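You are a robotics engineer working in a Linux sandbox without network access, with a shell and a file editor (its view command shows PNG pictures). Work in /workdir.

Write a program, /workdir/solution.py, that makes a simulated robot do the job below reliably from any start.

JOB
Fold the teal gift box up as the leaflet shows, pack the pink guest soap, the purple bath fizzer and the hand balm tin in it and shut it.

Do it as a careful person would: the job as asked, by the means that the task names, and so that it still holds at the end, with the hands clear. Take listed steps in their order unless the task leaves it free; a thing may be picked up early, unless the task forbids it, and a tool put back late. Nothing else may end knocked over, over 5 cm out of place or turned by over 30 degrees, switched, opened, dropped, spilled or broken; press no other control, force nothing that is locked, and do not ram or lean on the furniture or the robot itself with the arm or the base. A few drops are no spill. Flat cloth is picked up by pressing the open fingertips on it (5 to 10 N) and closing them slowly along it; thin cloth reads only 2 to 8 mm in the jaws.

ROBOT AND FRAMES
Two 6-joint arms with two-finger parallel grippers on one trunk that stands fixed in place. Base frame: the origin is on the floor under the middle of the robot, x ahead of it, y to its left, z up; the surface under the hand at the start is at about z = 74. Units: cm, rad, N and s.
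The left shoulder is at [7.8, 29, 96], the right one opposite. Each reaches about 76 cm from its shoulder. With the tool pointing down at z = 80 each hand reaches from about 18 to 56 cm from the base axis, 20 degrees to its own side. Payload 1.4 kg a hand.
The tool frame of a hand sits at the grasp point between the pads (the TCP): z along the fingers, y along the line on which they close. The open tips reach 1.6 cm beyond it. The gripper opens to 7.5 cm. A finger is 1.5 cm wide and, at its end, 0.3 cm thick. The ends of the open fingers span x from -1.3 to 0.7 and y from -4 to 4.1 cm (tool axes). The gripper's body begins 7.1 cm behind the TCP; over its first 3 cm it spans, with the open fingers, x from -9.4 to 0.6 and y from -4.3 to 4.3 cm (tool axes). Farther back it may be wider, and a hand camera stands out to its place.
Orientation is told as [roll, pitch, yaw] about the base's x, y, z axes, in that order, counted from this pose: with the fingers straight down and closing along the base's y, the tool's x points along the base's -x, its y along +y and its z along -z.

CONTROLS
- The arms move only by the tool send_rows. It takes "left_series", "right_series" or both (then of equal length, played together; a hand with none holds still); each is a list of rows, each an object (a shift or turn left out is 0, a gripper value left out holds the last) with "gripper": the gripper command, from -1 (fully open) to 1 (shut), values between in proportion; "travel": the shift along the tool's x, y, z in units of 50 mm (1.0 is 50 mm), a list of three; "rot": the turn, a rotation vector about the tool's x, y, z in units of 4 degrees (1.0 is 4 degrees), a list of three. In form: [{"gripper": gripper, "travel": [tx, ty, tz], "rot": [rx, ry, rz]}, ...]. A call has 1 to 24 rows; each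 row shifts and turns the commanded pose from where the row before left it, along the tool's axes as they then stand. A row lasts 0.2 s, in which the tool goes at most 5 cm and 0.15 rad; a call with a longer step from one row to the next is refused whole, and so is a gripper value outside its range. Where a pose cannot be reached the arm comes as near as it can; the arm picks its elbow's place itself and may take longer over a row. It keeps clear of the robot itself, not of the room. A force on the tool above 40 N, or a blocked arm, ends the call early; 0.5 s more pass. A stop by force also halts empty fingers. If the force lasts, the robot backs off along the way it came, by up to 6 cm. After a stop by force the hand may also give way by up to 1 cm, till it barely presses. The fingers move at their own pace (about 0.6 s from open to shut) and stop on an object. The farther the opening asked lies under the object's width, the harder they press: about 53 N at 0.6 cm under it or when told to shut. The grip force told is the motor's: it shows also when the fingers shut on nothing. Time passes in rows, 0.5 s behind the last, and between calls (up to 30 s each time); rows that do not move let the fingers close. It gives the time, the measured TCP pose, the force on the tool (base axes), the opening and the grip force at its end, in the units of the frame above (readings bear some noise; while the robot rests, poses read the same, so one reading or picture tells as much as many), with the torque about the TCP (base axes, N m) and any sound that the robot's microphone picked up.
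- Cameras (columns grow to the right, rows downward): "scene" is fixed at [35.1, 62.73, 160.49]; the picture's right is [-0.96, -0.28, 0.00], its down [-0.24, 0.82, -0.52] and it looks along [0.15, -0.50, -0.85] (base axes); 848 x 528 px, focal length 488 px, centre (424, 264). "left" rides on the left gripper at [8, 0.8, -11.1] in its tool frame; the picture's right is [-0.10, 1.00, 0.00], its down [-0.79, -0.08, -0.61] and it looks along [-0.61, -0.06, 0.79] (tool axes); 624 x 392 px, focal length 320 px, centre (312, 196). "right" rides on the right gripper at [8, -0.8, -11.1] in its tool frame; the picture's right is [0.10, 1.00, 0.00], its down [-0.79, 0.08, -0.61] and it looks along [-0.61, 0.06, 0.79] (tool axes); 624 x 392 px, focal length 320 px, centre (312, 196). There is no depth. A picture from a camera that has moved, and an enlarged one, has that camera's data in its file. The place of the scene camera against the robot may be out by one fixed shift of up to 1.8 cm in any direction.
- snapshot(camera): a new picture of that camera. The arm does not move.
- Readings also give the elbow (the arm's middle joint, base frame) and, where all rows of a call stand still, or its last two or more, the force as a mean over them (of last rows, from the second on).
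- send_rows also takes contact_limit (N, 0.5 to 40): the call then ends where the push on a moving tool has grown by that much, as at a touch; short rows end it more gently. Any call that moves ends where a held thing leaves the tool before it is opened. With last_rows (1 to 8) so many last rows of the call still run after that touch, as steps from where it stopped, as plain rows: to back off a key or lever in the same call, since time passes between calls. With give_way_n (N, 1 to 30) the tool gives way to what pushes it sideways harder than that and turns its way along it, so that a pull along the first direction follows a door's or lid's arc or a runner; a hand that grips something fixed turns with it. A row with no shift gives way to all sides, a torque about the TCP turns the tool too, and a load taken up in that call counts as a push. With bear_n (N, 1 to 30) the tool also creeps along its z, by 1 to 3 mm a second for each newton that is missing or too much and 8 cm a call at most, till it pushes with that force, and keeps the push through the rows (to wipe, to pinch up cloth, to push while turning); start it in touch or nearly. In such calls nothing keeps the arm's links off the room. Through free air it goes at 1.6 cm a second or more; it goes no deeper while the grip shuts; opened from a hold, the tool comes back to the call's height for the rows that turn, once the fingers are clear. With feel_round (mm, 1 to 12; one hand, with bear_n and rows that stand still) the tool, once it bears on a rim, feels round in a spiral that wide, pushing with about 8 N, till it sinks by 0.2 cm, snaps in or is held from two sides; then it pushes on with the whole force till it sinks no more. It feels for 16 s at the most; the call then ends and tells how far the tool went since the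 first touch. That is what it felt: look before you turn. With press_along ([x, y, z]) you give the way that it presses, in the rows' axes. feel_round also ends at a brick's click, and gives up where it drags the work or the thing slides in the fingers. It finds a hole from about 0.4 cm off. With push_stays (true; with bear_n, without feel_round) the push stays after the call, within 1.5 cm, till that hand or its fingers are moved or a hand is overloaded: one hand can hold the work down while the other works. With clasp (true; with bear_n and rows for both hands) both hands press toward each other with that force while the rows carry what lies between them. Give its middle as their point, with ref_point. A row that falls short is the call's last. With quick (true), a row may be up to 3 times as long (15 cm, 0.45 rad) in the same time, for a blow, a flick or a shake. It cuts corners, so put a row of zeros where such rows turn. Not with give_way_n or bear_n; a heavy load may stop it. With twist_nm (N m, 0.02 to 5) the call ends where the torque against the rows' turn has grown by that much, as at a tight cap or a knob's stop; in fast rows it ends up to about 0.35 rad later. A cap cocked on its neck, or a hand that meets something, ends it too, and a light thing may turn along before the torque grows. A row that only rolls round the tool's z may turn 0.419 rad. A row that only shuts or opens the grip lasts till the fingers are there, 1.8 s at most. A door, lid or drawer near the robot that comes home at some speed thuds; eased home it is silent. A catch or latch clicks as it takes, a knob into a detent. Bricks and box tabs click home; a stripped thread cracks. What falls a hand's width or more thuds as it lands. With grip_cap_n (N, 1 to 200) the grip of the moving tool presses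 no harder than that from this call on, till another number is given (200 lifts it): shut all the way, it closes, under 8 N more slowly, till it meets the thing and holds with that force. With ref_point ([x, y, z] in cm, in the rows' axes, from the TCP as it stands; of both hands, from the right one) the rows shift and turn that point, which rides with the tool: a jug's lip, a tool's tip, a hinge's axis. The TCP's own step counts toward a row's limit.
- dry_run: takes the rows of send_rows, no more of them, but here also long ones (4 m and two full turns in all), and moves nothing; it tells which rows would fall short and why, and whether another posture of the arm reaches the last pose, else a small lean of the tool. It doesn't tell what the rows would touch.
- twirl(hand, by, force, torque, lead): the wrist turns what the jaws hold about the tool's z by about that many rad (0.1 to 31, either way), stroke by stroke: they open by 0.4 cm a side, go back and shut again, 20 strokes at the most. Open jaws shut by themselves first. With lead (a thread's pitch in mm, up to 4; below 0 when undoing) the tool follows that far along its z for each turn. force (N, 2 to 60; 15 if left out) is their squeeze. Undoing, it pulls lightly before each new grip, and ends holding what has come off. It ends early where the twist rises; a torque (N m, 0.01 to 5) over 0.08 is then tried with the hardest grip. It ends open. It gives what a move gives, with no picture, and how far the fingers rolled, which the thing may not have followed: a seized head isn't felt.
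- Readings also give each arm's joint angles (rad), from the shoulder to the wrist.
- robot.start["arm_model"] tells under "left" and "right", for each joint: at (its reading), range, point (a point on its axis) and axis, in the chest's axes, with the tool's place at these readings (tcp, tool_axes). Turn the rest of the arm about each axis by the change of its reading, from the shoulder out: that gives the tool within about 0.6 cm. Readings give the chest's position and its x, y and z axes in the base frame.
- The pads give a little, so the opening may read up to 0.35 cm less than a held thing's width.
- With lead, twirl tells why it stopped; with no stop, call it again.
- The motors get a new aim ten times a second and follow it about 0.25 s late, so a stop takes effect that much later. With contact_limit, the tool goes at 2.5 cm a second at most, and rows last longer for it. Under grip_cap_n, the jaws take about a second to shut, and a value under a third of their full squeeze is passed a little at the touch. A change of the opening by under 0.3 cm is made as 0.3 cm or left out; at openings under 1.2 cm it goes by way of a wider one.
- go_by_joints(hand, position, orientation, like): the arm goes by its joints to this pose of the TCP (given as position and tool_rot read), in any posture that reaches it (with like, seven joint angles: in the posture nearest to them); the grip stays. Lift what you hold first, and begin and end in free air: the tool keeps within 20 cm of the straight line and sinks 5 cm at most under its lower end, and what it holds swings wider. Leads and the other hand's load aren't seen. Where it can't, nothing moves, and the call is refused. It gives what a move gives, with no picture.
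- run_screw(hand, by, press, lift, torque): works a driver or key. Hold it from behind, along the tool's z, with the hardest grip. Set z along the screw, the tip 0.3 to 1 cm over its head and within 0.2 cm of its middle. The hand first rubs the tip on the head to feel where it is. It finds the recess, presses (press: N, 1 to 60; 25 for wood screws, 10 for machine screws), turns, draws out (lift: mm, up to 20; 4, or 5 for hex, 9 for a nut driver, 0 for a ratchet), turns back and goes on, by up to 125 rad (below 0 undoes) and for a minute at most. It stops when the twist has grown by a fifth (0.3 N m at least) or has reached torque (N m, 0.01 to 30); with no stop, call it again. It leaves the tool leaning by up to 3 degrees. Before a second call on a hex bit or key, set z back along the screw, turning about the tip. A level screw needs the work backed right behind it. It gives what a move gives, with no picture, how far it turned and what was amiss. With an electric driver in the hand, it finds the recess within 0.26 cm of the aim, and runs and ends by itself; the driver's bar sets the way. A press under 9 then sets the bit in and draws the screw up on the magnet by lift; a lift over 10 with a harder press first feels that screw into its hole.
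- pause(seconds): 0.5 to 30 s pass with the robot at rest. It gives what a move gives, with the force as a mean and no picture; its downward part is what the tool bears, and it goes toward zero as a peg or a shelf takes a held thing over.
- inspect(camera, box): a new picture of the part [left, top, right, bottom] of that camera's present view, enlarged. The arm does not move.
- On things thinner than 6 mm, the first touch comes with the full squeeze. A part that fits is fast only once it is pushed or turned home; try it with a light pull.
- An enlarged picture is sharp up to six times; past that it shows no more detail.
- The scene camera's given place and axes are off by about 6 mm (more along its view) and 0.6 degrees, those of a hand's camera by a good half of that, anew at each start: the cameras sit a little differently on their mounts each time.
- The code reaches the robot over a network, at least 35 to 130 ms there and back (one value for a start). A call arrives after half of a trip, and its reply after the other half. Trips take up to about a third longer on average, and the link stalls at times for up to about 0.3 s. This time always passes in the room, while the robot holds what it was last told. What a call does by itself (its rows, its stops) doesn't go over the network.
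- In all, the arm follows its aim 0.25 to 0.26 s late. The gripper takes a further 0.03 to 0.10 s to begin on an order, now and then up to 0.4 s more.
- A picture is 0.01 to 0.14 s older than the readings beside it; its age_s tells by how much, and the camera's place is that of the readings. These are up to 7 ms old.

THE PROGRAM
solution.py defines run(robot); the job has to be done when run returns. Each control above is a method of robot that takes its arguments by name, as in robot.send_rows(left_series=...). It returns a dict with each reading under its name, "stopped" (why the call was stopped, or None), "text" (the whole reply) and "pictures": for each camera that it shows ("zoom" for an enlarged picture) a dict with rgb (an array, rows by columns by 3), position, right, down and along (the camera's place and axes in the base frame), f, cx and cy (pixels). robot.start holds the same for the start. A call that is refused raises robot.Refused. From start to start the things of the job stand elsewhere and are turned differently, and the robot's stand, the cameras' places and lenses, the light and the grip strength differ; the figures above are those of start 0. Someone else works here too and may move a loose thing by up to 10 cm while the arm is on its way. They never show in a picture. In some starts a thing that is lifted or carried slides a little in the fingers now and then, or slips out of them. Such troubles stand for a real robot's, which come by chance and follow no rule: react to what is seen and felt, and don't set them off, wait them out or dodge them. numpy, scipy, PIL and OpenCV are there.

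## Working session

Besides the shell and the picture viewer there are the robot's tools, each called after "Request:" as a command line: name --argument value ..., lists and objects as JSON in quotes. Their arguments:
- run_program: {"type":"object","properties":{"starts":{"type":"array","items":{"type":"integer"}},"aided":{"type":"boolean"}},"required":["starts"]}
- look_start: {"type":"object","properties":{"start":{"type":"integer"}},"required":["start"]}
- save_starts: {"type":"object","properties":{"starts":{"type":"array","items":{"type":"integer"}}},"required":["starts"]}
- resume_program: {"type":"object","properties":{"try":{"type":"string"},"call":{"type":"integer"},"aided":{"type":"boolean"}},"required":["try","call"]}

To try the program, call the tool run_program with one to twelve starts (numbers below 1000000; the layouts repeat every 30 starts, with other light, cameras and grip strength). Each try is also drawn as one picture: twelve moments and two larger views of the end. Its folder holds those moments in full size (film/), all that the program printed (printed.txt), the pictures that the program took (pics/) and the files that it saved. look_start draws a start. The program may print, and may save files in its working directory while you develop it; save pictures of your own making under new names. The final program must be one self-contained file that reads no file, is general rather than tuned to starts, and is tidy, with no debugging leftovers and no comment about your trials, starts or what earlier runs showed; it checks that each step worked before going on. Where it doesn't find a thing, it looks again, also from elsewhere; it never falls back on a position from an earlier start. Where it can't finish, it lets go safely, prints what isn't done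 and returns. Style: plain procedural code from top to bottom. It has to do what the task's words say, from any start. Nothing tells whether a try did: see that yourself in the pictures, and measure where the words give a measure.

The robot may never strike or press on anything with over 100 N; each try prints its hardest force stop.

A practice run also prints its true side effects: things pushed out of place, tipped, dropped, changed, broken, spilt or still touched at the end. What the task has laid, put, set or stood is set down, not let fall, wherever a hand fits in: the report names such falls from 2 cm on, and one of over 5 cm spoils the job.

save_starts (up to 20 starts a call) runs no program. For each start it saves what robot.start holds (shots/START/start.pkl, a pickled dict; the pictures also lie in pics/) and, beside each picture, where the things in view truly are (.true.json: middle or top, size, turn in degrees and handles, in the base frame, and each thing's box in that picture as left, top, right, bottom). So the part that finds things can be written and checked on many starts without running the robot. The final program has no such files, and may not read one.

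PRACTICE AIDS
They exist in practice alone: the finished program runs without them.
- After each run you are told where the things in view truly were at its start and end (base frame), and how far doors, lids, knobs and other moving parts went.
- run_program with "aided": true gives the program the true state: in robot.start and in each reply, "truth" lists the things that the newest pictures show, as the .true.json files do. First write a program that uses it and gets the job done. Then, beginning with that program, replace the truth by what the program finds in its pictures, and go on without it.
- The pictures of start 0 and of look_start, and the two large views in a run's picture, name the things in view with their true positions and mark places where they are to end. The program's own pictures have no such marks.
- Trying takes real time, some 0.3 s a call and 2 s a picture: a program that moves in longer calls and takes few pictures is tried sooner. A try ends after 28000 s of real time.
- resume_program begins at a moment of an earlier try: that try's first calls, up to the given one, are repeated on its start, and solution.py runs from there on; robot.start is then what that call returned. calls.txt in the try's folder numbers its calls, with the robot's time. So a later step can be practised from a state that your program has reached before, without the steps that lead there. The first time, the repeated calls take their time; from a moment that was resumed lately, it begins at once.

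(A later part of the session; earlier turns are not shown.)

```bash
cd /workdir; cat src/h_things.py src/j_main.py
```

```text
# ---------------------------------------------------------------- the things to pack

def ring(radius):
    return [radius * heading(angle)[:2] for angle in range(0, 360, 20)]


def solid(outline, heights):
    return np.array([(*point, z) for point in outline for z in heights])


# shape: the part that has the thing's colour; size: its length and width; slot: its place in the box
THINGS = {"soap": {"shape": solid(both_halves([(3.8, -2.4), (3.8, 2.4)]), (1.2, 2.4)), "size": (7.8, 5.0), "slot": (-0.3, 3.3)},
          "fizzer": {"shape": solid(ring(2.35), (0.6, 2.2)), "size": (4.8, 4.8), "slot": (-6, -2.8)},
          "tin": {"shape": solid(ring(2.15), (2.0,)), "size": (5.2, 5.2), "slot": (5.3, -2.8)}}


def find_thing(rig, picture, name):
    """The thing's pose in a picture, and how many pixels bear it out; None if it doesn't show."""
    masks, shape = colour_masks(picture, rig["wood"][picture["hand"]]), THINGS[name]["shape"]
    own = cv2.morphologyEx(masks[name].astype(np.uint8), cv2.MORPH_CLOSE, np.ones((3, 3), np.uint8))
    if name == "soap":
        own[cv2.dilate(masks["fizzer"].astype(np.uint8), np.ones((11, 11), np.uint8)) > 0] = 0
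    votes = np.where(own > 0, 1, -1 * (masks["table"] | masks["card"])).astype(np.int8)
    above, seen = from_above(picture, picture["pose"], own.astype(np.float32), 2.0)
    above = cv2.blur(above * (seen & (GROUND[..., 0] < 76) & (on_table(rig, GROUND) > -2)), (13, 13))
    if above.max() < 0.08:
        return None

    def covering(x):
        return silhouette(picture, [apply(flat_pose(*x), shape)])

    def score(x):
        return cv2.sumElems(votes * covering(x).view(np.int8))[0]

    at = GROUND[np.unravel_index(above.argmax(), above.shape)][:2]
    yaws = range(0, 180, 30) if name == "soap" else [0]
    x, best = max((climb(score, (*at, yaw), (1.2, 1.2, 16 * (name == "soap")), 5) for yaw in yaws), key=lambda fit: fit[1])
    return (flat_pose(*x), best) if best > max(60, 0.25 * covering(x).sum()) else None


def find_things(rig, names):
    """Looks for things from one place after another, till each has been seen."""
    missing = set(names)
    last = np.clip(np.mean([T[1, 3] for name, T in rig["things"].items() if name in names] or -20), -38, -8)
    for hand, x, y in (("right", 25, last), ("right", 32, -8), ("right", 36, -32), ("left", 32, 12), ("left", 26, 34)):
        make_room(rig, hand, y)
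        transit(rig, {hand: lookout(rig, hand, x, y)})
        picture = take(rig, hand)
        for name in THINGS:
            found = find_thing(rig, picture, name)
            if found:
                rig["things"][name] = found[0]
                missing.discard(name)
        if not missing:
            return
    raise RuntimeError(f"not found: {', '.join(sorted(missing))}")


def gap_to_things(rig, name, points):
    """The least distance of points from the things other than the named one."""
    gaps = [np.inf]
    for other_name, T in rig["things"].items():
        if other_name != name:
            local, half = np.abs(apply(inv(T), points)[:, :2]), np.array(THINGS[other_name]["size"]) / 2
            radius = 0.5 if other_name == "soap" else half[0]
            gaps.append(np.linalg.norm(np.maximum(local - half + radius, 0), axis=1).min() - radius)
    return min(gaps)


def fingers_fit(rig, name, T, width):
    """Whether the fingers, opened so far, are clear of the other things and of the box's walls."""
    points = apply(T, [(x, s * (width / 2 + 0.3), 1.6 - up) for s in (-1, 1) for up in range(5) for x in (0.6, -0.5 - 0.9 * up)])
    poses = panel_poses(rig["folds"])
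    walls = np.concatenate([apply(rig["box"] @ P, RIM["at"][RIM["panel"] == k]) for k, P in enumerate(poses.values())])
    gaps = np.linalg.norm(walls[walls[:, 2] > TABLE + 1.5, None, :2] - points[points[:, 2] < TABLE + 5.8, :2], axis=-1)
    return gap_to_things(rig, name, points[points[:, 2] < TABLE + 2.8]) > 0.5 and gaps.min(initial=9) > 0.6


def grasps(rig, name, leans):
    """The right hand's poses that can take a thing, the handiest first: a few for each lean."""
    thing, poses = rig["things"][name], []
    easy = 180 + bearing(thing[:2, 3] - SHOULDER["right"]) / 2
    faces = yaw_of(thing) + np.array([0, 180]) if name == "soap" else easy + np.arange(-100, 101, 20)
    for lean in leans:
        tools = (tool_at(thing[:3, 3] + (0.6 + abs(lean) / 150) * UP - lean / 80 * heading(face), aim(face, lean, face + 180))
                 for face in sorted(faces, key=lambda f: abs(wrap(f - easy))))
        able = (T for T in tools if fingers_fit(rig, name, T, 7.5) and fits(rig, "right", T) and reaches(rig, "right", raised(T, 7)))
        poses += [T for _, T in zip(range(2), able)]
    return poses


def plan_carry(rig, name, places, leans):
    """The hand's poses for taking a thing and for setting it down on the first of the places that will do, or None."""
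    thing, (length, width) = rig["things"][name], THINGS[name]["size"]
    outline = solid(both_halves([(length / 2, v * width / 2) for v in (-1, 0, 1)]) + [(0, width / 2), (0, -width / 2)]
                    if name == "soap" else ring(width / 2), (0,))
    poses = grasps(rig, name, leans)
    for at, face in places:
        for T in poses:
            move = pose(None, at - thing[:3, 3]) @ about(thing[:3, 3], UP * np.radians(face - yaw_of(T)))
            if (gap_to_things(rig, name, apply(move @ thing, outline)) > 0.5 and fingers_fit(rig, name, move @ T, width + 1)
                    and fits(rig, "right", move @ T) and reaches(rig, "right", raised(move @ T, 7))):
                return T, move @ T
    return None


def draw_nearer(rig, name):
    """Slides a thing that can't be taken where it lies, with the fingertips on its top."""
    at = rig["things"][name][:3, 3]
    best = bearing(np.array([40, -26]) - at[:2])
    for length in (10, 6):
        for direction in best + np.array([0, -25, 25, -50, 50, -80, 80, -120, 120]):
            way = at + np.linspace(0, length, 4)[:, None] * heading(direction)
            if gap_to_things(rig, name, way[1:]) > THINGS[name]["size"][0] / 2 + 0.5 and on_table(rig, way[-1]) > 5:
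                points = way + 0.7 * heading(direction) + THINGS[name]["shape"][:, 2].max() * UP
                plan = plan_stroke(rig, points, (8, 25, -15, 40, -28, 52, 62))
                if plan:
                    stroke(rig, *plan, points, 4, 2.5)
                    return
    raise RuntimeError(f"the {name} can't be reached")


def carry(rig, name, places, leans, height):
    """Tries once to take a thing to one of the places. Ends early where it first has to be drawn nearer or has moved."""
    hand, width = "right", THINGS[name]["size"][1]
    plan = plan_carry(rig, name, places, leans)
    if not plan:
        draw_nearer(rig, name)
        return
    rig["tip"][hand] = TIP
    make_room(rig, hand, max(T[1, 3] for T in plan))
    transit(rig, {hand: plain(raised(plan[0], 5), 7.5)})
    found = find_thing(rig, take(rig, hand), name)
    if not found or np.linalg.norm(found[0][:2, 3] - rig["things"][name][:2, 3]) > 2.5:
        return
    rig["things"][name] = found[0]
    plan = plan_carry(rig, name, places, leans)
    if not plan:
        return
    A, B = plan
    glide(rig, {hand: [plain(raised(A, 3.5)), plain(A)]}, 1.5)
    if abs(grip(rig, hand, 0, grip_cap_n=15) - width + 0.1) > 0.6:
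        raise RuntimeError(f"the {name} isn't in the fingers")
    glide(rig, {hand: [plain(raised(A, height)), plain(raised(B, height))]}, 2.5)
    glide(rig, {hand: [plain(B), (B, -1.5 * UP, None)]}, 1.3)
    grip(rig, hand, width + 1)
    glide(rig, {hand: [plain(raised(B, height + 1))]}, 2)


def move_thing(rig, name, arrived, places, leans, height):
    """Carries a thing until it is seen to have arrived."""
    for _ in range(7):
        if arrived(rig["things"][name]):
            return
        try:
            carry(rig, name, places(), leans, height)
        except RuntimeError as error:
            print(f"Trouble with the {name}: {error}.")
            stand_clear(rig)
        find_things(rig, [name])
    raise RuntimeError(f"the {name} didn't get to its place")


def free_spots(rig, name):
    """Places on the right of the table where a thing is out of the way and easy to take, the best first."""
    spots = GROUND[::4, ::4].reshape(-1, 3)
    spots = spots[(spots[:, 1] < -29) & (spots[:, 0] > 31) & (on_table(rig, spots) > 6) & (on_grid(rig["room"], spots) > 6)
                  & (np.linalg.norm(spots[:, :2] - SHOULDER["right"], axis=1) < 53)]
    spots = [spot for spot in spots if gap_to_things(rig, name, spot[None]) > THINGS[name]["size"][0] / 2 + 2.2]
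    return [(spot, 180) for spot in sorted(spots, key=lambda s: abs(s[1] + 37) + 0.1 * abs(s[0] - 36))[:25]]


def clear_table(rig):
    """Sets the things aside, the nearest first, to make room for folding."""
    def aside(T):
        return T[1, 3] < -28.5 and (T[1, 3] < -32 or not free_spots(rig, name) or free_spots(rig, name)[0][0][1] > -34)

    find_things(rig, THINGS)
    for name in sorted(THINGS, key=lambda n: np.linalg.norm(rig["things"][n][:2, 3] - SHOULDER["right"])):
        move_thing(rig, name, aside, lambda: free_spots(rig, name), (12, 0, 22, -15, 31, 39, -25), 3.5)


def in_box(rig, T):
    return (np.abs(apply(inv(rig["box"]), T[:3, 3])[:2]) < (7.5, 6)).all()


def slots(rig, name):
    """Places in the box, from the thing's own outward."""
    own = np.array(THINGS[name]["slot"])
    reach = (8.2 - THINGS[name]["size"][0] / 2) * np.linspace(-1, 1, 7)
    spots = sorted([own] + [np.array([u, v]) for u in reach for v in (-3, -1, 1, 3.6)], key=lambda s: np.linalg.norm(s - own))
    return [(apply(rig["box"], (*spot, THICK)), yaw_of(rig["box"]) + 180) for spot in spots]


def pack(rig):
    find_things(rig, THINGS)
    for name in THINGS:
        move_thing(rig, name, lambda T: in_box(rig, T), lambda: slots(rig, name), (15, 5, 22), 7)
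    look(rig, {})


# ---------------------------------------------------------------- the job

def station(rig, name):
    """Where the box has to lie for a step, so that both hands reach their parts of it and it stays on the table."""
    if name == "sides":
        return flat_pose(max(41.5, edge_at(rig, 15) + 9), 10, 18)
    x = max(39.5, edge_at(rig, 0) + 8)
    if name == "front":
        return flat_pose(x, -7, np.interp(x - edge_at(rig, 16), (10, 15), (-19, -8)))
    if name == "far wing":
        return flat_pose(x, -7, max(yaw_of(station(rig, "front")), 3 * (x - 39.5) - 17))
    if name == "lid":
        return flat_pose(x + 0.5, -8, min(6 + 2 * (x - 39.5), 15))
    return flat_pose(max(40, edge_at(rig, -8) + 11), -6, 3)


def at_station(rig, name):
    return lambda: drag_box(rig, station(rig, name))


def get_bearings(rig):
    for attempt in range(3):
        try:
            pictures = survey(rig, spot_blank(rig, attempt))
            for x, y in ((40, -30), (26, -24)):
                transit(rig, {"right": lookout(rig, "right", x, y)})
                pictures.append(take(rig, "right"))
            map_table(rig, pictures)
            return
        except RuntimeError as error:
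            print(f"Trouble with finding the blank: {error}.")
            stand_clear(rig)
            for hand in HANDS:
                rig["dq"][hand] = rig["mount"][hand] = np.zeros(6)
    raise RuntimeError("the blank wasn't found")


def fold_sides(rig):
    look(rig, {})
    overhang = edge_at(rig, 2) > 31.5
    goal = station(rig, "sides") if overhang else flat_pose(max(42, edge_at(rig, 2) + 17.5), 10, 18)
    push_blank(rig, goal)
    for side in (1,) if overhang else (-1, 1):
        carry_out(rig, "starting a side's crease", lambda: tip_blank(rig, side), {})
    for side, s in ((-1, "-"), (1, "+")):
        carry_out(rig, "a side wall", lambda: fold_side(rig, side),
                  {"side" + s: (76, 88, 110), "front ear" + s: (-90, -39, 90), "back ear" + s: (-90, -39, 90)},
                  at_station(rig, "sides") if side > 0 else None)


def fold_ears(rig):
    for side, end, place in ((1, 1, "sides"), (-1, -1, "sides"), (1, -1, "front"), (-1, 1, "front")):
        name = ("back" if end > 0 else "front") + " ear" + "+-"[side < 0]
        carry_out(rig, "an ear", lambda: fold_ear(rig, side, end), {name: (68, 82, 105)}, at_station(rig, place))


def fold_front_wall(rig):
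    place = at_station(rig, "front")
    carry_out(rig, "starting the front crease", lambda: break_crease(rig, "front", "right", (1, -11.3), aim(270, 42, 90), -1), {}, place)
    rig["folds"]["front"] = 7
    goal = {"front": (78, 90, 102), "top": (0, 78, 180), "inner": (0, 102, 180)}
    carry_out(rig, "the front wall", lambda: fold_front(rig), goal, place)
    if rig["clicks"] < 2:
        carry_out(rig, "the tabs", lambda: seat_tabs(rig), goal, place)
    rig["folds"].update({"front": 90, "top": 82, "inner": 98, "side+": 90, "side-": 90, "front ear+": 90, "front ear-": 90})


def fold_lid(rig):
    for name, at, rot, side in (("wing+", (11.2, 24), swing(aim(90, 30, 270), 10, 180), -1),
                                ("flap", (0, 30.7), aim(90, 30, 270), -1),
                                ("wing-", (-11.2, 24), swing(aim(90, 25, 270), 10, 0), 1)):
        place = at_station(rig, "far wing" if name == "wing+" else "front")
        carry_out(rig, "starting a crease of the lid", lambda: break_crease(rig, name, "left", at, rot, side), {}, place)
        rig["folds"][name] = 8
    carry_out(rig, "the back wall", lambda: fold_back(rig), {"back": (18, 29, 50)}, place)
    carry_out(rig, "a wing", lambda: fold_lid_panel(rig, "wing-"), {"wing-": (88, 96, 130)}, place)
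    place = at_station(rig, "lid")
    carry_out(rig, "a wing", lambda: fold_lid_panel(rig, "wing+"), {"wing+": (88, 96, 130)}, place)
    carry_out(rig, "the flap", lambda: fold_lid_panel(rig, "flap"), {"flap": (48, 67, 100)}, place)
    for _ in range(3):
        drag_box(rig, station(rig, "end"))
        if not rig["folds"]["hanging"]:
            return
        carry_out(rig, "setting the tray down", lambda: set_tray_down(rig), {})
    raise RuntimeError("the tray doesn't stay on the table")


def shut(rig):
    rig["folds"].update({"back ear+": 88, "back ear-": 88})
    carry_out(rig, "the lid", lambda: shut_lid(rig), {"back": (80, 89, 100), "lid": (85, 92, 105), "flap": (0, 86, 180)},
              at_station(rig, "end"))


def run(robot):
    rig = connect(robot)
    stages = [("finding the blank", get_bearings), ("making room", clear_table), ("the side walls", fold_sides),
              ("the ears", fold_ears), ("the front wall", fold_front_wall), ("the lid's creases", fold_lid),
              ("packing", pack), ("shutting the box", shut)]
    for done, (_, stage) in enumerate(stages):
        try:
            stage(rig)
        except (RuntimeError, robot.Refused) as error:
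            stand_clear(rig)
            print(f"Stopped, since {error}. Not done: {', '.join(name for name, _ in stages[done:])}.")
            return
    print("The box is folded, packed and shut.")
```

```bash
cd /workdir; cat src/e_cal.py src/f_look.py src/g_table.py
```

```text
# ---------------------------------------------------------------- calibration

SPREAD = np.r_[np.radians([0.8, 0.8, 1.0, 2.0, 2.0, 4.0]), [0.4] * 3, np.radians([0.4] * 3)]    # joints, camera mount
ARM_NOISE = np.r_[[0.1] * 3, np.radians([0.3] * 3)]
HOME = {"left": (26, 22), "right": (26, -8)}              # where the hands look at the box from


def within_reach(rig, hand, T):
    """A waypoint with open fingers: the pose, drawn in until the arm reaches it with ease."""
    T = T.copy()
    for _ in range(16):
        if reaches(rig, hand, T):
            break
        T[:3, 3] += 2 * unit((24, 24 * SIDE[hand], 86) - T[:3, 3])
    return plain(T, 7.5)


def lookout(rig, hand, x, y):
    return within_reach(rig, hand, tool_at((x, y, 96), aim(180, 5 if x < 30 else -5, 180)))


def take(rig, hand):
    """A new picture, with the camera's true pose as far as it is known."""
    picture = dict(rig["robot"].snapshot(camera=hand)["pictures"][hand], cast=rig["cast"].get(hand, 0), hand=hand)
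    picture["pose"] = actual(rig, hand) @ inv(read_pose(rig["reply"], hand)) @ camera_pose(picture) @ nudge(rig["mount"][hand])
    return picture


def least_squares(residuals, x, rounds=3):
    for _ in range(rounds):
        now = residuals(x)
        J = np.array([(residuals(x + 1e-4 * e) - now) / 1e-4 for e in np.eye(len(x))]).T
        x = x - np.linalg.lstsq(J, now, rcond=None)[0]
    return x


def view_error(rig, sight, offsets, box):
    """How far a measured view of the box is from the one that follows from the arm's joints, in units of its noise."""
    tool = forward(rig["arm"][sight["hand"]], sight["joints"] + offsets[:6])[0]
    d = sight["view"] @ inv(box) @ tool @ sight["mount"] @ nudge(offsets[6:])
    return sight["weight"] @ np.r_[d[:3, 3], turn_vec(d[:3, :3])]


def calibrate(rig, sights, box, apexes):
    """Finds the offsets of both arms' joints and cameras together with the blank's pose; gives that and the misfits."""
    def unpack(x):
        return box @ nudge(np.r_[x[:2], 0, 0, 0, x[2]]), {"left": x[3:15], "right": x[15:]}

    def residuals(x):
        B, offsets = unpack(x)
        parts = [x[:3] / (2.0, 2.0, 0.05), x[3:] / np.tile(SPREAD, 2)]
        parts += [view_error(rig, sight, offsets[sight["hand"]], B) for sight in sights]
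        for hand, (picture, mount, places) in apexes.items():
            parts.append((pixels(picture, apply(inv(mount @ nudge(offsets[hand][6:])), APEXES)) - places).ravel() / 1.5)
        return np.concatenate(parts)

    x = np.concatenate([np.zeros(3)] + [np.r_[rig["dq"][h], rig["mount"][h]] for h in HANDS])
    B, offsets = unpack(least_squares(residuals, x, 2))
    for hand in HANDS:
        rig["dq"][hand], rig["mount"][hand] = offsets[hand][:6], offsets[hand][6:]
    return B, [np.linalg.norm(view_error(rig, sight, offsets[sight["hand"]], B)) for sight in sights]


def sight_flat(rig, hand, box, rough):
    """Takes a picture of the flat blank and measures the camera's pose against it; None if that fails."""
    picture = take(rig, hand)
    if hand not in rig["cast"]:
        picture["cast"] = rig["cast"][hand] = colour_cast(picture, picture["pose"])
    view = inv(picture["pose"]) @ box
    guesses = np.random.default_rng(0).normal(size=(12 if rough else 3, 6)) * (1, 1, 1, 0.04, 0.04, 0.06)
    fits = [fit_flat(picture, nudge(x * (k > 0)) @ view, (40, 24, 12, 6, 3, 3)) for k, x in enumerate(guesses)]
    fits = [fit for fit in fits if rows_between(inv(view), inv(fit[0]), 7, 0.25) == 1]
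    view, information, agreeing = max(fits, key=lambda fit: fit[2], default=(None, None, 0))
    if agreeing < 60:
        return None
    arm, reply = rig["arm"][hand], rig["reply"]
    noise = 9 * np.linalg.inv(information) + np.diag(ARM_NOISE ** 2)
    return {"hand": hand, "picture": picture, "view": view, "joints": joints(rig, hand) - rig["dq"][hand],
            "mount": inv(forward(arm, read_joints(reply, hand))[0]) @ camera_pose(picture),
            "weight": np.linalg.cholesky(np.linalg.inv(noise)).T}


def spot_blank(rig, attempt):
    """The blank's rough pose, from the scene camera and else from the hands."""
    picture = dict(rig["robot"].snapshot(camera="scene")["pictures"]["scene"])
    picture["cast"] = colour_cast(picture, camera_pose(picture))
    finds = [find_blank(picture, camera_pose(picture))]
    if attempt or finds[0][1] < 0.5:
        for hand, y in (("left", 36), ("left", 20), ("right", 0), ("right", -20)):
            make_room(rig, hand, y)
            transit(rig, {hand: lookout(rig, hand, 30, y)})
            picture = take(rig, hand)
            finds.append(find_blank(picture, picture["pose"]))
    box, share = max(finds[attempt % 2:], key=lambda find: find[1])
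    if share < 0.35:
        raise RuntimeError("no flat blank in view")
    return box


def survey(rig, box):
    """Looks at the flat blank with both hands from several sides and calibrates on it. Gives the pictures."""
    sights, apexes = [], {}
    for hand in HANDS:
        s, pictures = SIDE[hand], []
        make_room(rig, hand, -40 * s)
        views = [lookout(rig, hand, *HOME[hand])]
        for face, lean, toward, height in ((0, 0, 0, 15), (60, 15, 0, 12), (0, 25, 180, 14),
                                           (-75, 0, 0, 12), (-85, 20, 90, 9), (-30, 20, -90, 10)):
            at = box[:3, 3] - 5 * heading(s * face) + UP * height
            at[:2] = np.clip(at[:2], (32, -15), (44, 28 + 10 * s))
            views.insert(-1, within_reach(rig, hand, tool_at(at, aim(180 + s * face, lean, s * toward))))
        for view in views:
            transit(rig, {hand: view})
            sight = sight_flat(rig, hand, box, rough=len(pictures) < 3)
            if sight:
                sights.append(sight)
                pictures.append(sight["picture"])
                box, misfits = calibrate(rig, sights, box, apexes)
        if len(pictures) < 4:
            raise RuntimeError(f"the {hand} camera didn't make out the blank")
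        rig["wood"][hand] = wood_colour(pictures, box)
        mount = inv(read_pose(rig["robot"].start, hand)) @ camera_pose(rig["robot"].start["pictures"][hand])
        places = find_apexes(pictures, mount)
        if places is not None:
            apexes[hand] = (pictures[0], mount, places)
    for _ in range(3):
        rig["box"], misfits = calibrate(rig, sights, box, apexes)
        if max(misfits) < 6:
            return [dict(sight["picture"], pose=rig["box"] @ inv(sight["view"])) for sight in sights]
        sights.pop(np.argmax(misfits))
    raise RuntimeError("the views of the blank disagree")


# ---------------------------------------------------------------- seeing the box

def climb(score, x, steps, halvings):
    """Changes one number at a time as long as the score rises, in ever smaller steps."""
    x, best = np.array(x, float), score(np.array(x, float))
    for level in range(halvings):
        for _ in range(8):
            before = best
            for move in np.diag(steps)[np.nonzero(steps)] / 2 ** level:
                for tried in (x + move, x - move):
                    value = score(tried)
                    if value > best:
                        x, best = tried, value
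                        break
            if best == before:
                break
    return x, best


def silhouette(picture, polygons):
    """Mask of what polygons in the base frame cover in a picture."""
    mask = np.zeros(picture["rgb"].shape[:2], np.uint8)
    places = np.round(pixels(picture, apply(inv(picture["pose"]), np.concatenate(polygons))) * 16).astype(np.int32)
    for polygon in np.split(places, np.cumsum([len(p) for p in polygons])[:-1]):
        cv2.fillConvexPoly(mask, cv2.convexHull(polygon), 1, shift=4)
    return mask


def card_evidence(rig, picture):
    """For each pixel a vote for or against card, and how much it looks like a cut edge amid card."""
    masks = colour_masks(picture, rig["wood"][picture["hand"]])
    ridge = cv2.morphologyEx(np.clip(tealness(picture), 0, 0.55), cv2.MORPH_BLACKHAT, np.ones((7, 7), np.uint8))
    return dict(picture, votes=masks["card"].astype(np.int8) - masks["brown"], ridge=cv2.GaussianBlur(ridge, (0, 0), 1.5))


def box_score(pictures, box, folds):
    poses = {name: box @ T for name, T in panel_poses(folds).items()}
    polygons = panel_corners(poses)
    cut = ~RIM["crease"]
    each = np.array(list(poses.values()))[RIM["panel"][cut]]
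    rim = np.einsum("nij,nj->ni", each[:, :3, :3], RIM["at"][cut]) + each[:, :3, 3]
    rim = rim[(each[:, 2, :3] * RIM["out"][cut]).sum(1) > 0.3]
    score = 0.0
    for picture in pictures:
        score += cv2.sumElems(picture["votes"] * silhouette(picture, polygons).view(np.int8))[0]
        if len(rim):
            score += 50 * sample(picture["ridge"], pixels(picture, apply(inv(picture["pose"]), rim))).sum()
    return score


def fit_box(pictures, box, folds, names, cost):
    """Fits the box's place and the named creases' angles, at a cost for each degree of change.
    Gives the score, the place and all angles."""
    def state(x):
        return box @ pose(None, (*x[:2], 0)) @ about(MIDDLE, UP * np.radians(x[2])), {**folds, **dict(zip(names, x[3:]))}

    def score(x):
        return box_score(pictures, *state(x)) - cost * np.abs(x - first)[3:].sum() - 100 * np.maximum(lowest - x[3:], 0).sum()

    first = np.r_[0, 0, 0, [folds[name] for name in names]]
    lowest = np.array([-60 if "ear" in name else 0 for name in names])
    x, _ = climb(score, first, np.r_[2, 2, 6, np.zeros(len(names))], 4)
    for k, low in enumerate(lowest, 3):
        x = max([x] + [np.r_[x[:k], angle, x[k + 1:]] for angle in range(low, 130, 6)], key=score)
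    x, best = climb(score, x, np.r_[0.4, 0.4, 1.2, np.full(len(names), 8)], 4)
    return best, *state(x)


def agreement(pictures, box, folds):
    """The share of the card, as seen or as modelled, on which the two agree."""
    polygons = [apply(box, corners) for corners in panel_corners(panel_poses(folds))]
    votes = np.array([picture["votes"] for picture in pictures])
    model = np.array([silhouette(picture, polygons) for picture in pictures]) > 0
    return (model & (votes > 0)).sum() / ((votes > 0).sum() + (model & (votes < 0)).sum() + 1)


def look(rig, expected):
    """Finds the box's place and the angles of the creases in `expected`, which may as well be unchanged."""
    guesses = [rig["folds"] | expected] + [rig["folds"]] * bool(expected)
    guesses = [folds | {"hanging": rocked} for folds in guesses for rocked in (False, True) if 8 < folds["back"] < 50 or not rocked]
    names = [name for name in CREASES if name in expected or name == "back" and rig["folds"][name] > 8]
    for attempt, (ahead, left) in enumerate(((0, 0), (8, 12), (8, -14))):
        transit(rig, {hand: lookout(rig, hand, x + ahead, y + left) for hand, (x, y) in HOME.items()})
        pictures = [card_evidence(rig, take(rig, hand)) for hand in HANDS]
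        _, box, folds = max((fit_box(pictures, rig["box"], guess, names, 0.3) for guess in guesses), key=lambda fit: fit[0])
        if agreement(pictures, box, folds) < 0.8:
            turned = [box @ about(MIDDLE, UP * np.radians(angle)) for angle in (0, -40, 40)]
            _, box, folds = max((fit_box(pictures, B, folds, CREASES, 12) for B in turned), key=lambda fit: fit[0])
        if agreement(pictures, box, folds) >= 0.8 - 0.05 * attempt:
            rig["box"], rig["folds"] = box, folds
            return
    raise RuntimeError("the box can't be made out")


def carry_out(rig, what, work, goal, place=None):
    """Does a step and looks at the result, a few times if need be. The goal gives for some
    creases the least, the usual and the greatest angle; `place` first puts the box where it is needed."""
    for _ in range(4):
        if place:
            place()
        try:
            work()
            trouble = None
        except RuntimeError as error:
            trouble = error
            stand_clear(rig)
        look(rig, {name: usual for name, (_, usual, _) in goal.items()})
        wrong = [f"{name} at {rig['folds'][name]:.0f} degrees" for name, (low, _, high) in goal.items()
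                 if not low <= rig["folds"][name] <= high]
        if not trouble and not wrong:
            return
        print(f"Trouble with {what}: {trouble or ', '.join(wrong)}.")
    raise RuntimeError(f"{what} didn't work")


# ---------------------------------------------------------------- the table

HAND_POINTS = np.array([(9.7, y, z) for y in (-2.1, 2.1) for z in (-10.3, -13.8)]           # camera, body and wrist
                       + [(x, y, -7.1) for x in (-9.4, 0.6) for y in (-4.3, 4.3)] + [(-1, 0, -22), (-8, 0, -22)])


def on_grid(image, points):
    rows, columns = (np.clip(np.round((points[..., k] - axis[0]) / GRID).astype(int), 0, len(axis) - 1)
                     for k, axis in enumerate((GRID_X, GRID_Y)))
    return image[rows, columns]


def strongest_line(steps, angles, low, high):
    """Direction of the normal, offset and strength of the line along which the steps add up the most."""
    lines = []
    for angle in angles:
        sums, bins = np.histogram(GROUND @ heading(angle), np.arange(low, high, GRID), weights=steps)
        sums = np.convolve(sums, (0.25, 0.5, 0.25), "same")
        lines.append((angle, bins[sums.argmax()] + GRID / 2, sums.max()))
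    return max(lines, key=lambda line: line[2])


def map_table(rig, pictures):
    """Finds the table's near edge and right end, where bright wood begins, and the room that is free on it."""
    steps, views = np.zeros((2, *GROUND.shape[:2])), 0
    local = apply(inv(rig["box"]), GROUND).reshape(-1, 3)
    free = np.any([inside(local, panel["outline"]) for panel in PANELS.values()], axis=0).reshape(GROUND.shape[:2]).astype(np.uint8)
    for picture in pictures:
        wood = rig["wood"][picture["hand"]]
        masks = colour_masks(picture, wood)
        layers = np.dstack([log_colours(picture)[..., 1] - wood[1], masks["table"], masks["card"]]).astype(np.float32)
        layers, seen = from_above(picture, picture["pose"], layers)
        light, table, card = layers[..., 0], seen & (layers[..., 1] > 0.5), seen & (layers[..., 2] > 0)
        usable = cv2.erode((seen & ~card & (light > -1.6)).astype(np.uint8), np.ones((5, 5), np.uint8)) > 0
        for k in (0, 1):
            rise = np.roll(light, -1, k) - np.roll(light, 1, k)
            steps[k] += np.clip(rise / 0.15 - 0.6, -0.6, 1) * (usable & np.roll(table & (light > -0.45), -2, k))
        views, free = views + usable, free | cv2.morphologyEx(table.astype(np.uint8), cv2.MORPH_OPEN, np.ones((5, 5), np.uint8))
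    steps /= np.sqrt(np.maximum(views, 2))
    angle, edge, strength = strongest_line(steps[0], np.arange(-14, 14, 0.5), 16, rig["box"][0, 3])
    if strength < 20:
        angle, edge = 0, 20
    _, end, strength = strongest_line(steps[1], [angle + 90], -62, -38)
    rig["edge"] = heading(angle), edge
    free = cv2.morphologyEx(free, cv2.MORPH_CLOSE, cv2.getStructuringElement(cv2.MORPH_ELLIPSE, (19, 19)))
    free[on_table(rig, GROUND) < 28] = 1
    free[GROUND @ heading(angle + 90) < (end if strength > 12 else -44)] = 0
    rig["room"] = cv2.distanceTransform(free, cv2.DIST_L2, 5) * GRID


def on_table(rig, points):
    """How far points lie beyond the table's near edge."""
    return points @ rig["edge"][0] - rig["edge"][1]


def edge_at(rig, y):
    return -on_table(rig, np.array([0, y, 0])) / rig["edge"][0][0]


def fits(rig, hand, T):
    """Whether the arm reaches a pose, with the hand clear of the table, of what stands round, and of the robot's stand."""
    points = apply(T, HAND_POINTS)
    low = points[points[:, 2] < 92]
    return (low[:, 2].min() > TABLE + 3 and low[:, 0].min() > 19.5 and on_grid(rig["room"], low).min() > 0
            and reaches(rig, hand, T))


def plan_stroke(rig, points, leans):
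    """The hand and tool axes with which the shut fingertips can go along the points without digging in, or None."""
    for lean in leans:
        for hand in sorted(HANDS, key=lambda h: np.linalg.norm(points[:, :2].mean(0) - SHOULDER[h])):
            away = bearing(points[:, :2].mean(0) - SHOULDER[hand])
            if lean * (unit(points[-1] - points[0]) @ heading(away)) > 12:
                continue
            if np.linalg.norm(points[:, :2] - SHOULDER[hand], axis=1).max() > 54 + 0.35 * lean:
                continue
            for roll in (0, 50, -50, 90, -90):
                rot = aim(away + 180 + roll, lean, away)
                if all(fits(rig, hand, tool_at(p, rot)) for p in points[[0, len(points) // 2, -1]]):
                    return hand, rot
    return None


def stroke(rig, hand, rot, points, press, drag):
    """Sets the shut fingertips down on the first point and draws them along the others."""
    tip = rig["tip"][hand] = low_corner(rot)
    make_room(rig, hand, SIDE[hand] * (SIDE[hand] * points[:, 1]).min())
    poses = [tool_at(p, rot, tip) for p in points]
    transit(rig, {hand: plain(raised(poses[0], 2), 0)})
    glide(rig, {hand: [plain(poses[0]), (poses[0], -press * UP, None)]
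                + [(T, drag * unit(d) - press * UP, None) for T, d in zip(poses[1:], np.diff(points, axis=0))]}, 1.1)
    glide(rig, {hand: [plain(raised(actual(rig, hand), 1)), plain(raised(actual(rig, hand), 5))]})


# ---------------------------------------------------------------- pushing the flat blank about

def make_pushes():
    """Pushes on the blank's edges: the fingertip's way, and how the blank moves, both in the box frame."""
    edges = [((14.8, v), 0) for v in (-10.3, -5, 0, 5.6, 10.3)] + [((13.6, v), 0) for v in (20.5, 24.8)]
    edges += [((9.1, -17.3), -3), ((8.1, 31), 14), ((1.8, -19.3), -90), ((5.3, -19.6), -90), ((12, -13.85), -90),
              ((1.8, 33.25), 90), ((5.5, 33.25), 90), ((11.5, 27.2), 67)]
    ways, moves = [], []
    for (u, v), out in edges + [((-u, v), 180 - out) for (u, v), out in edges]:
        force, touch = -heading(out), np.array([u, v, 0]) + 0.5 * heading(out)
        spin = cross(touch - MIDDLE, force) / 15 ** 2 + 1e-6 * UP
        pivot = MIDDLE + cross(spin, force) / (spin @ spin)
        spin /= np.linalg.norm(cross(spin, touch - pivot))
        for length in (2.5, 4.5, 7, 10, 14, 19):
            poses = [about(pivot, spin * s) for s in np.linspace(0, length, 5)]
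            ways.append([touch - 2 * force] + [apply(T, touch) for T in poses])
            moves.append(poses[-1])
    return np.array(ways), np.array(moves)


PUSH_WAYS, PUSH_MOVES = make_pushes()


def misplacement(boxes, goal):
    """How far boxes are from a goal, in units of what will do."""
    off = inv(goal) @ boxes
    return np.sqrt((off[..., 0, 3] / 1.8) ** 2 + (off[..., 1, 3] / 4) ** 2
                   + (np.degrees(np.arctan2(off[..., 1, 0], off[..., 0, 0])) / 8) ** 2)


def rank_pushes(rig, goal):
    """The pushes that the blank allows now, by how good the best series of pushes is that begins with them."""
    outline = np.c_[RIM["at"][~RIM["crease"]][::8], np.ones((~RIM["crease"]).sum())[::8]]
    room = np.minimum(rig["room"], np.linalg.norm(GROUND[..., :2], axis=-1) - 10)
    for thing in rig["things"].values():
        room = np.minimum(room, np.linalg.norm(GROUND - thing[:3, 3], axis=-1) - 4.5)

    def hazard(boxes):
        near = on_grid(room, np.einsum("nij,kj->nki", boxes, outline)).min(1)
        return np.maximum(2.5 - near, 0) + 2 * np.maximum(7 - on_table(rig, boxes[:, :3] @ np.r_[MIDDLE, 1]), 0)

    boxes, costs, firsts = rig["box"][None], np.zeros(1), None
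    best = np.full(len(PUSH_MOVES), np.inf)
    for _ in range(7):
        ways = np.einsum("nij,pkj->npki", boxes[:, :3, :3], PUSH_WAYS[:, ::5]) + boxes[:, None, None, :3, 3]
        far = np.min([np.linalg.norm(ways[..., :2] - s, axis=-1) for s in SHOULDER.values()], axis=0)
        able = ((on_table(rig, ways) > 2) & (on_grid(room, ways) > 1.5) & (ways[..., 0] > 25) & (far < (62, 55))).all(-1)
        old, push = np.nonzero(able)
        boxes, firsts = boxes[old] @ PUSH_MOVES[push], push if firsts is None else firsts[old]
        left = np.maximum(misplacement(boxes, goal), 0.6)
        costs = costs[old] + 0.6 + 0.08 * left
        keep = np.argsort(costs + 2 * left)[:3000]
        boxes, firsts, left, costs = boxes[keep], firsts[keep], left[keep], costs[keep] + 4 * hazard(boxes[keep])
        np.minimum.at(best, firsts, costs + 2 * left)
        keep = np.argsort(costs + 2 * left)[:250]
        boxes, firsts, costs = boxes[keep], firsts[keep], costs[keep]
    return np.argsort(best)[:np.isfinite(best).sum()]


def push_once(rig, goal):
    for push in rank_pushes(rig, goal)[:25]:
        points = apply(rig["box"], PUSH_WAYS[push]) - 0.15 * UP
        plan = plan_stroke(rig, points, (8, 22, 34, 45))
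        if plan:
            stroke(rig, *plan, points, 2.5, 2.3)
            rig["box"] = rig["box"] @ PUSH_MOVES[push]
            return
    raise RuntimeError("no edge of the blank can be reached")


def push_blank(rig, goal):
    for count in range(20):
        if misplacement(rig["box"], goal) < 1 + 0.02 * count:
            return
        carry_out(rig, "pushing the blank", lambda: push_once(rig, goal), {})
    raise RuntimeError("the blank didn't come to its place")
```

```bash
cd /workdir; cat build.py harness.py; cat rs.sh st.sh lg.sh ed.py; nproc
```

```text
import sys,glob
parts=[open(f).read() for f in sorted(glob.glob('/workdir/src/*.py'))]
opts=[a for a in sys.argv[1:] if '=' in a]
parts+=['\n'+'\n'.join(opts)+'\n']*bool(opts)+[open(f).read() for f in sys.argv[1:] if '=' not in f]
open('/workdir/solution.py','w').write(''.join(parts))

# ======== dev harness
import pickle,sys,time,os
np.set_printoptions(precision=1,suppress=True,linewidth=200)
G_=globals(); G_.setdefault('OVERRIDE',0); G_.setdefault('RESUME',None); G_.setdefault('UNTIL',99); G_.setdefault('MAXSTEPS',999)
LOG=open('log.txt','w'); STEPS=open('steps.txt','w'); D={'stage':0,'k':0,'skip':0,'n':0,'old':{},'steps':0}
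def fmt(a): return re.sub(r'\[ ','[',re.sub(r' +',' ',' '.join(map(str,a)))).replace(' ]',']')
def vlog(*a): STEPS.write(fmt(a)+'\n'); STEPS.flush()
def log(*a): LOG.write(fmt(a)+'\n'); LOG.flush(); vlog(*a)
_print=print
def print(*a): _print(*a); log('!!',*a)
NAMES={'left side':'side-','right side':'side+','left front ear':'front ear-','right front ear':'front ear+','left back ear':'back ear-','right back ear':'back ear+','front wall':'front','wall top':'top','inner wall':'inner','back wall':'back','lid':'lid','left lid wing':'wing-','right lid wing':'wing+','lid flap':'flap'}
ITEMS={'soap':'pink guest soap','fizzer':'purple bath fizzer','tin':'hand balm tin'}
def sh(n): return n.replace('front ear','fe').replace('back ear','be')
class Count:
    def __init__(s,robot,n=0): s.r=robot; s.n=n; s.start=robot.start; s.Refused=robot.Refused; s.truth={}; s.note(robot.start)
    def note(s,r):
        for t in r.get('truth',[]): s.truth[t['name']]=t
        for l in r.get('text','').split('\n'):
            if 'heard' in l: log('  SOUND',r.get('time_s'),l[:100])
            if 'short by' in l or 'stopped' in l[:12]: log('  STOP',r.get('time_s'),l[:220])
    def __getattr__(s,k):
        f=getattr(s.r,k)
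        def g(**kw):
            s.n+=1; r=f(**kw); s.note(r); return r
        return g
def truth(rig):
    T=rig['robot'].truth
    if 'teal gift box' not in T: return None,None
    b=T['teal gift box']; f={NAMES[t['name'][14:]]:t['now'] for t in T.values() if 'now' in t}; f['hanging']=False
    if b['tilt']>8 and abs(b['tilt']-f.get('back',0))<5: f['hanging']=True
    B=rig.get('W',np.eye(4))@flat_pose(*b['centre'][:2],b['yaw'])
    return B@pose(None,(0,-8.15*(1-np.cos(np.radians(f['hanging']*b['tilt']))),0)),f
def packed(p): return {**{k:v for k,v in p.items() if k not in('rgb','votes','ridge')},'jpg':cv2.imencode('.png',p['rgb'])[1]}
def wrapf(name):
    def deco(g):
        f=G_[name]; G_[name]=lambda *a,**k: g(f,*a,**k)
    return deco
def callers():
    f=sys._getframe(); out=[]
    while f:
        if f.f_code.co_name not in('callers','<lambda>','_','glide'): out.append(f'{f.f_code.co_name}:{f.f_lineno-f.f_code.co_firstlineno}')
        f=f.f_back
    return '<'.join(out[:2])
@wrapf('glide')
def _(f,rig,paths,*a,**k):
    for h,p in paths.items():
        q=joints(rig,h); worst=(0,None)
        for w in p:
            q,m=solve_joints(rig['arm'][h],w[0],q,limits(rig,h)); worst=max(worst,(m,q),key=lambda x:x[0])
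        if worst[0]>.4: log('  MISS',h,round(worst[0],1),np.round(worst[1],2).tolist(),callers())
    try: f(rig,paths,*a,**k)
    finally:
        if 'box' in rig and 'transit' not in callers():
            B=rig['box']; s=f"   {rig['reply']['time_s']:.0f} {callers().split('<')[0]}"
            for h in paths: s+=f" {h[0].upper()}{tip_now(rig,h)} F{B[:3,:3].T@felt(rig,h)}"
            T,A=truth(rig)
            if T is not None:
                E=inv(B)@T; s+=f" box{E[:2,3]} {yaw_of(E):.0f} t{rig['robot'].truth['teal gift box']['tilt']} "+' '.join(f"{sh(n)}={v:.0f}" for n,v in A.items() if abs(v-D['old'].get(n,0))>1.5)
                D['old'].update({n:v for n,v in A.items() if abs(v-D['old'].get(n,0))>1.5})
            vlog(s)
@wrapf('grip')
def _(f,rig,h,w,**k):
    r=f(rig,h,w,**k)
    if w==0: vlog('   grip',h,r)
    return r
@wrapf('take')
def _(f,rig,h):
    p=f(rig,h); D.setdefault('pics',[]).append(p); D['pics']=D['pics'][-2:]; return p
@wrapf('agreement')
def _(f,*a): D['agree']=f(*a); return D['agree']
@wrapf('look')
def _(f,rig,expected):
    if D['skip']: return
    before=(rig['box'],dict(rig['folds'])); t=time.process_time()
    try: f(rig,expected)
    except RuntimeError as e:
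        log('  LOOK FAILED',e)
        if not OVERRIDE: raise
    finally:
        T,A=truth(rig); D['n']+=1
        pickle.dump({'pics':[packed(p) for p in D['pics']],'before':before,'expected':expected,'truth':(T,A),'wood':rig['wood'],'after':(rig['box'],rig['folds'])},open(f"look_{rig['robot'].n:03d}.pkl",'wb'))
    s=f"  look{rig['robot'].n} {rig['box'][:2,3]} {yaw_of(rig['box']):.0f} ag{D['agree']:.2f}"
    if T is None: log(s,*[f"{sh(n)}={rig['folds'][n]:.0f}" for n in expected]); return
    E=inv(T)@rig['box']
    log(s,f"err{E[:2,3]} {yaw_of(E):.1f}",*[f"{sh(n)}={rig['folds'][n]:.0f}/{A.get(n,0):.0f}" for n in A if n in expected or abs(rig['folds'][n]-A[n])>(12 if n!='hanging' else .5)])
    if OVERRIDE:
        if np.linalg.norm(E[:2,3])>1.5 or abs(yaw_of(E))>4: rig['box']=T; log('  OVERRIDE pose')
        for n in A:
            if abs(rig['folds'][n]-A[n])>(6 if n in expected else 15): rig['folds'][n]=A[n]; log('  OVERRIDE',n)
@wrapf('find_thing')
def _(f,rig,p,name):
    r=f(rig,p,name); t=rig['robot'].truth.get(ITEMS[name])
    pickle.dump({'pic':packed(p),'wood':rig['wood'],'edge':rig['edge'],'box':rig['box'],'off':rig.get('off'),'truth':{n:rig['robot'].truth.get(v) for n,v in ITEMS.items()}},open(f"thing_{rig['robot'].n:03d}.pkl",'wb'))
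    e=r and t and np.r_[r[0][:2,3]-apply(rig['W'],t['centre'])[:2],wrap(2*(yaw_of(r[0])-t['yaw']-rig['off'][2]))/2*(name=='soap')]
    (log if 'carry' in callers() or (r and t and np.abs(e/(1,1,5)).max()>1) else vlog)(f"  thing{rig['robot'].n}",name,r and (r[0][:2,3],round(yaw_of(r[0])),int(r[1])),'err',e)
    return r
@wrapf('map_table')
def _(f,rig,pics):
    pickle.dump({'pics':[packed(p) for p in pics],'wood':rig['wood'],'box':rig['box']},open('map.pkl','wb')); f(rig,pics)
    b=rig['robot'].truth.get('teal gift box')
    if b: rig['off']=np.r_[rig['box'][:2,3]-b['centre'][:2],wrap(yaw_of(rig['box'])-b['yaw'])]; rig['W']=rig['box']@inv(flat_pose(*b['centre'][:2],b['yaw']))
    log('box',rig['box'][:2,3],round(yaw_of(rig['box'])),'off',rig.get('off'),'edge',round(edge_at(rig,0),1),round(bearing(rig['edge'][0]),1),'dq',*[np.degrees(rig['dq'][h]) for h in HANDS],'misfit',np.array(D['misfits']).max().round(1),len(D['misfits']),*D['lines'][-2:])
@wrapf('strongest_line')
def _(f,*a): r=f(*a); D.setdefault('lines',[]).append(np.array(r)); return r
@wrapf('calibrate')
def _(f,*a): r=f(*a); D['misfits']=r[1]; return r
@wrapf('stroke')
def _(f,rig,h,rot,pts,*a): log('  stroke',h,pts[0][:2],pts[-1][:2],'lean',round(np.degrees(np.arccos(-rot[2,2])))); f(rig,h,rot,pts,*a)
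@wrapf('push_once')
def _(f,rig,g): f(rig,g); log('  predicted',rig['box'][:2,3],round(yaw_of(rig['box'])))
@wrapf('push_blank')
def _(f,*a):
    if not D['skip']: f(*a)
def save(rig,tag):
    name=f"{D['stage']}.{D['k']}"; pickle.dump(({k:v for k,v in rig.items() if k!='robot'}|{'reply':{k:v for k,v in rig['reply'].items() if k!='pictures'}},rig['robot'].n,rig['robot'].truth),open(f'cp_{name}.pkl','wb'))
    log(f"CP {name} call {rig['robot'].n} t{rig['reply']['time_s']:.0f}",tag)
def load(rig):
    r,n,tr=pickle.load(open(f'/workdir/runs/{RESUME[0]}/cp_{RESUME[1]}.pkl','rb')); rig.update(r); fl=rig['folds'].pop('floor',None); fl is None or rig['folds'].update(hanging=bool(fl>10),back=rig['folds']['back']+fl); rig['robot'].n=n; rig['robot'].truth={**tr,**rig['robot'].truth}
    if G_.get('STAY') and not D['skip']: [stay(rig,h) for h in HANDS]
@wrapf('carry_out')
def _(f,rig,what,*a,**k):
    if what not in('pushing the blank','moving the box'):
        D['k']+=1
        if D['skip']>D['k']: return
        if D['skip']: D['skip']=0; load(rig)
        D['steps']+=1; save(rig,what)
        if D['steps']>MAXSTEPS: raise SystemExit
    f(rig,what,*a,**k)
for i_,n_ in enumerate(['get_bearings','clear_table','fold_sides','fold_ears','fold_front_wall','fold_lid','pack','shut']):
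    @wrapf(n_)
    def _(f,rig,i=i_,n=n_):
        D['stage'],D['k']=i,0
        if RESUME:
            s,k=map(int,RESUME[1].split('.'))
            if i<s: return
            if i==s: D['skip']=k; load(rig)
        if i and not D['skip']: save(rig,n)
        if i>UNTIL: raise SystemExit
        f(rig)
@wrapf('run')
def _(f,robot):
    t=time.time()
    try: f(Count(robot))
    except SystemExit: pass
    log('END wall',round(time.time()-t),'cpu',round(time.process_time()))
#!/bin/bash
# rs.sh RUN CP [opts]: builds for a resume and prints the call number
r=$1; c=$2; shift; shift; cd /workdir; python3 build.py OVERRIDE=1 "RESUME=('$r','$c')" "$@" harness.py; grep "^CP $c " runs/$r/log.txt
#!/bin/bash
# st.sh RUN CP [lines]
grep -A${3:-14} "^CP $2 " /workdir/runs/$1/steps.txt | cut -c1-170
#!/bin/bash
n=$(ls -d /workdir/runs/* | tail -1 | xargs basename | cut -d_ -f1); n=${1:-$n}
for d in /workdir/runs/${n}*; do echo "== $d"; sed -E 's/stopped in row/row/; s/; the commanded.*//; s/array//' $d/log.txt | cut -c1-190; grep -A32 Traceback $d/printed.txt | tail -8; done
def sub(f,a,b,n=1):
    f=[g for g in __import__('glob').glob('/workdir/src/*.py') if g.split('/')[-1].startswith(f+'_')][0] if len(f)==1 else f
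    s=open(f).read(); assert s.count(a)>=1,(f,a); assert n==0 or s.count(a)==1,('many',f,a); open(f,'w').write(s.replace(a,b))
def func(f,name,new):
    """replace a whole top-level function"""
    import re
    f=[g for g in __import__('glob').glob('/workdir/src/*.py') if g.split('/')[-1].startswith(f+'_')][0]
    s=open(f).read(); m=re.search(r'^def '+name+r'\(.*?(?=\n\n\n|\n*\Z)',s,re.S|re.M); assert m,name
    if new: s=s[:m.start()]+new.strip('\n')+s[m.end():]
    else: s=s[:m.start()]+s[m.end():].lstrip('\n')
    open(f,'w').write(s.rstrip('\n')+'\n')
2
```

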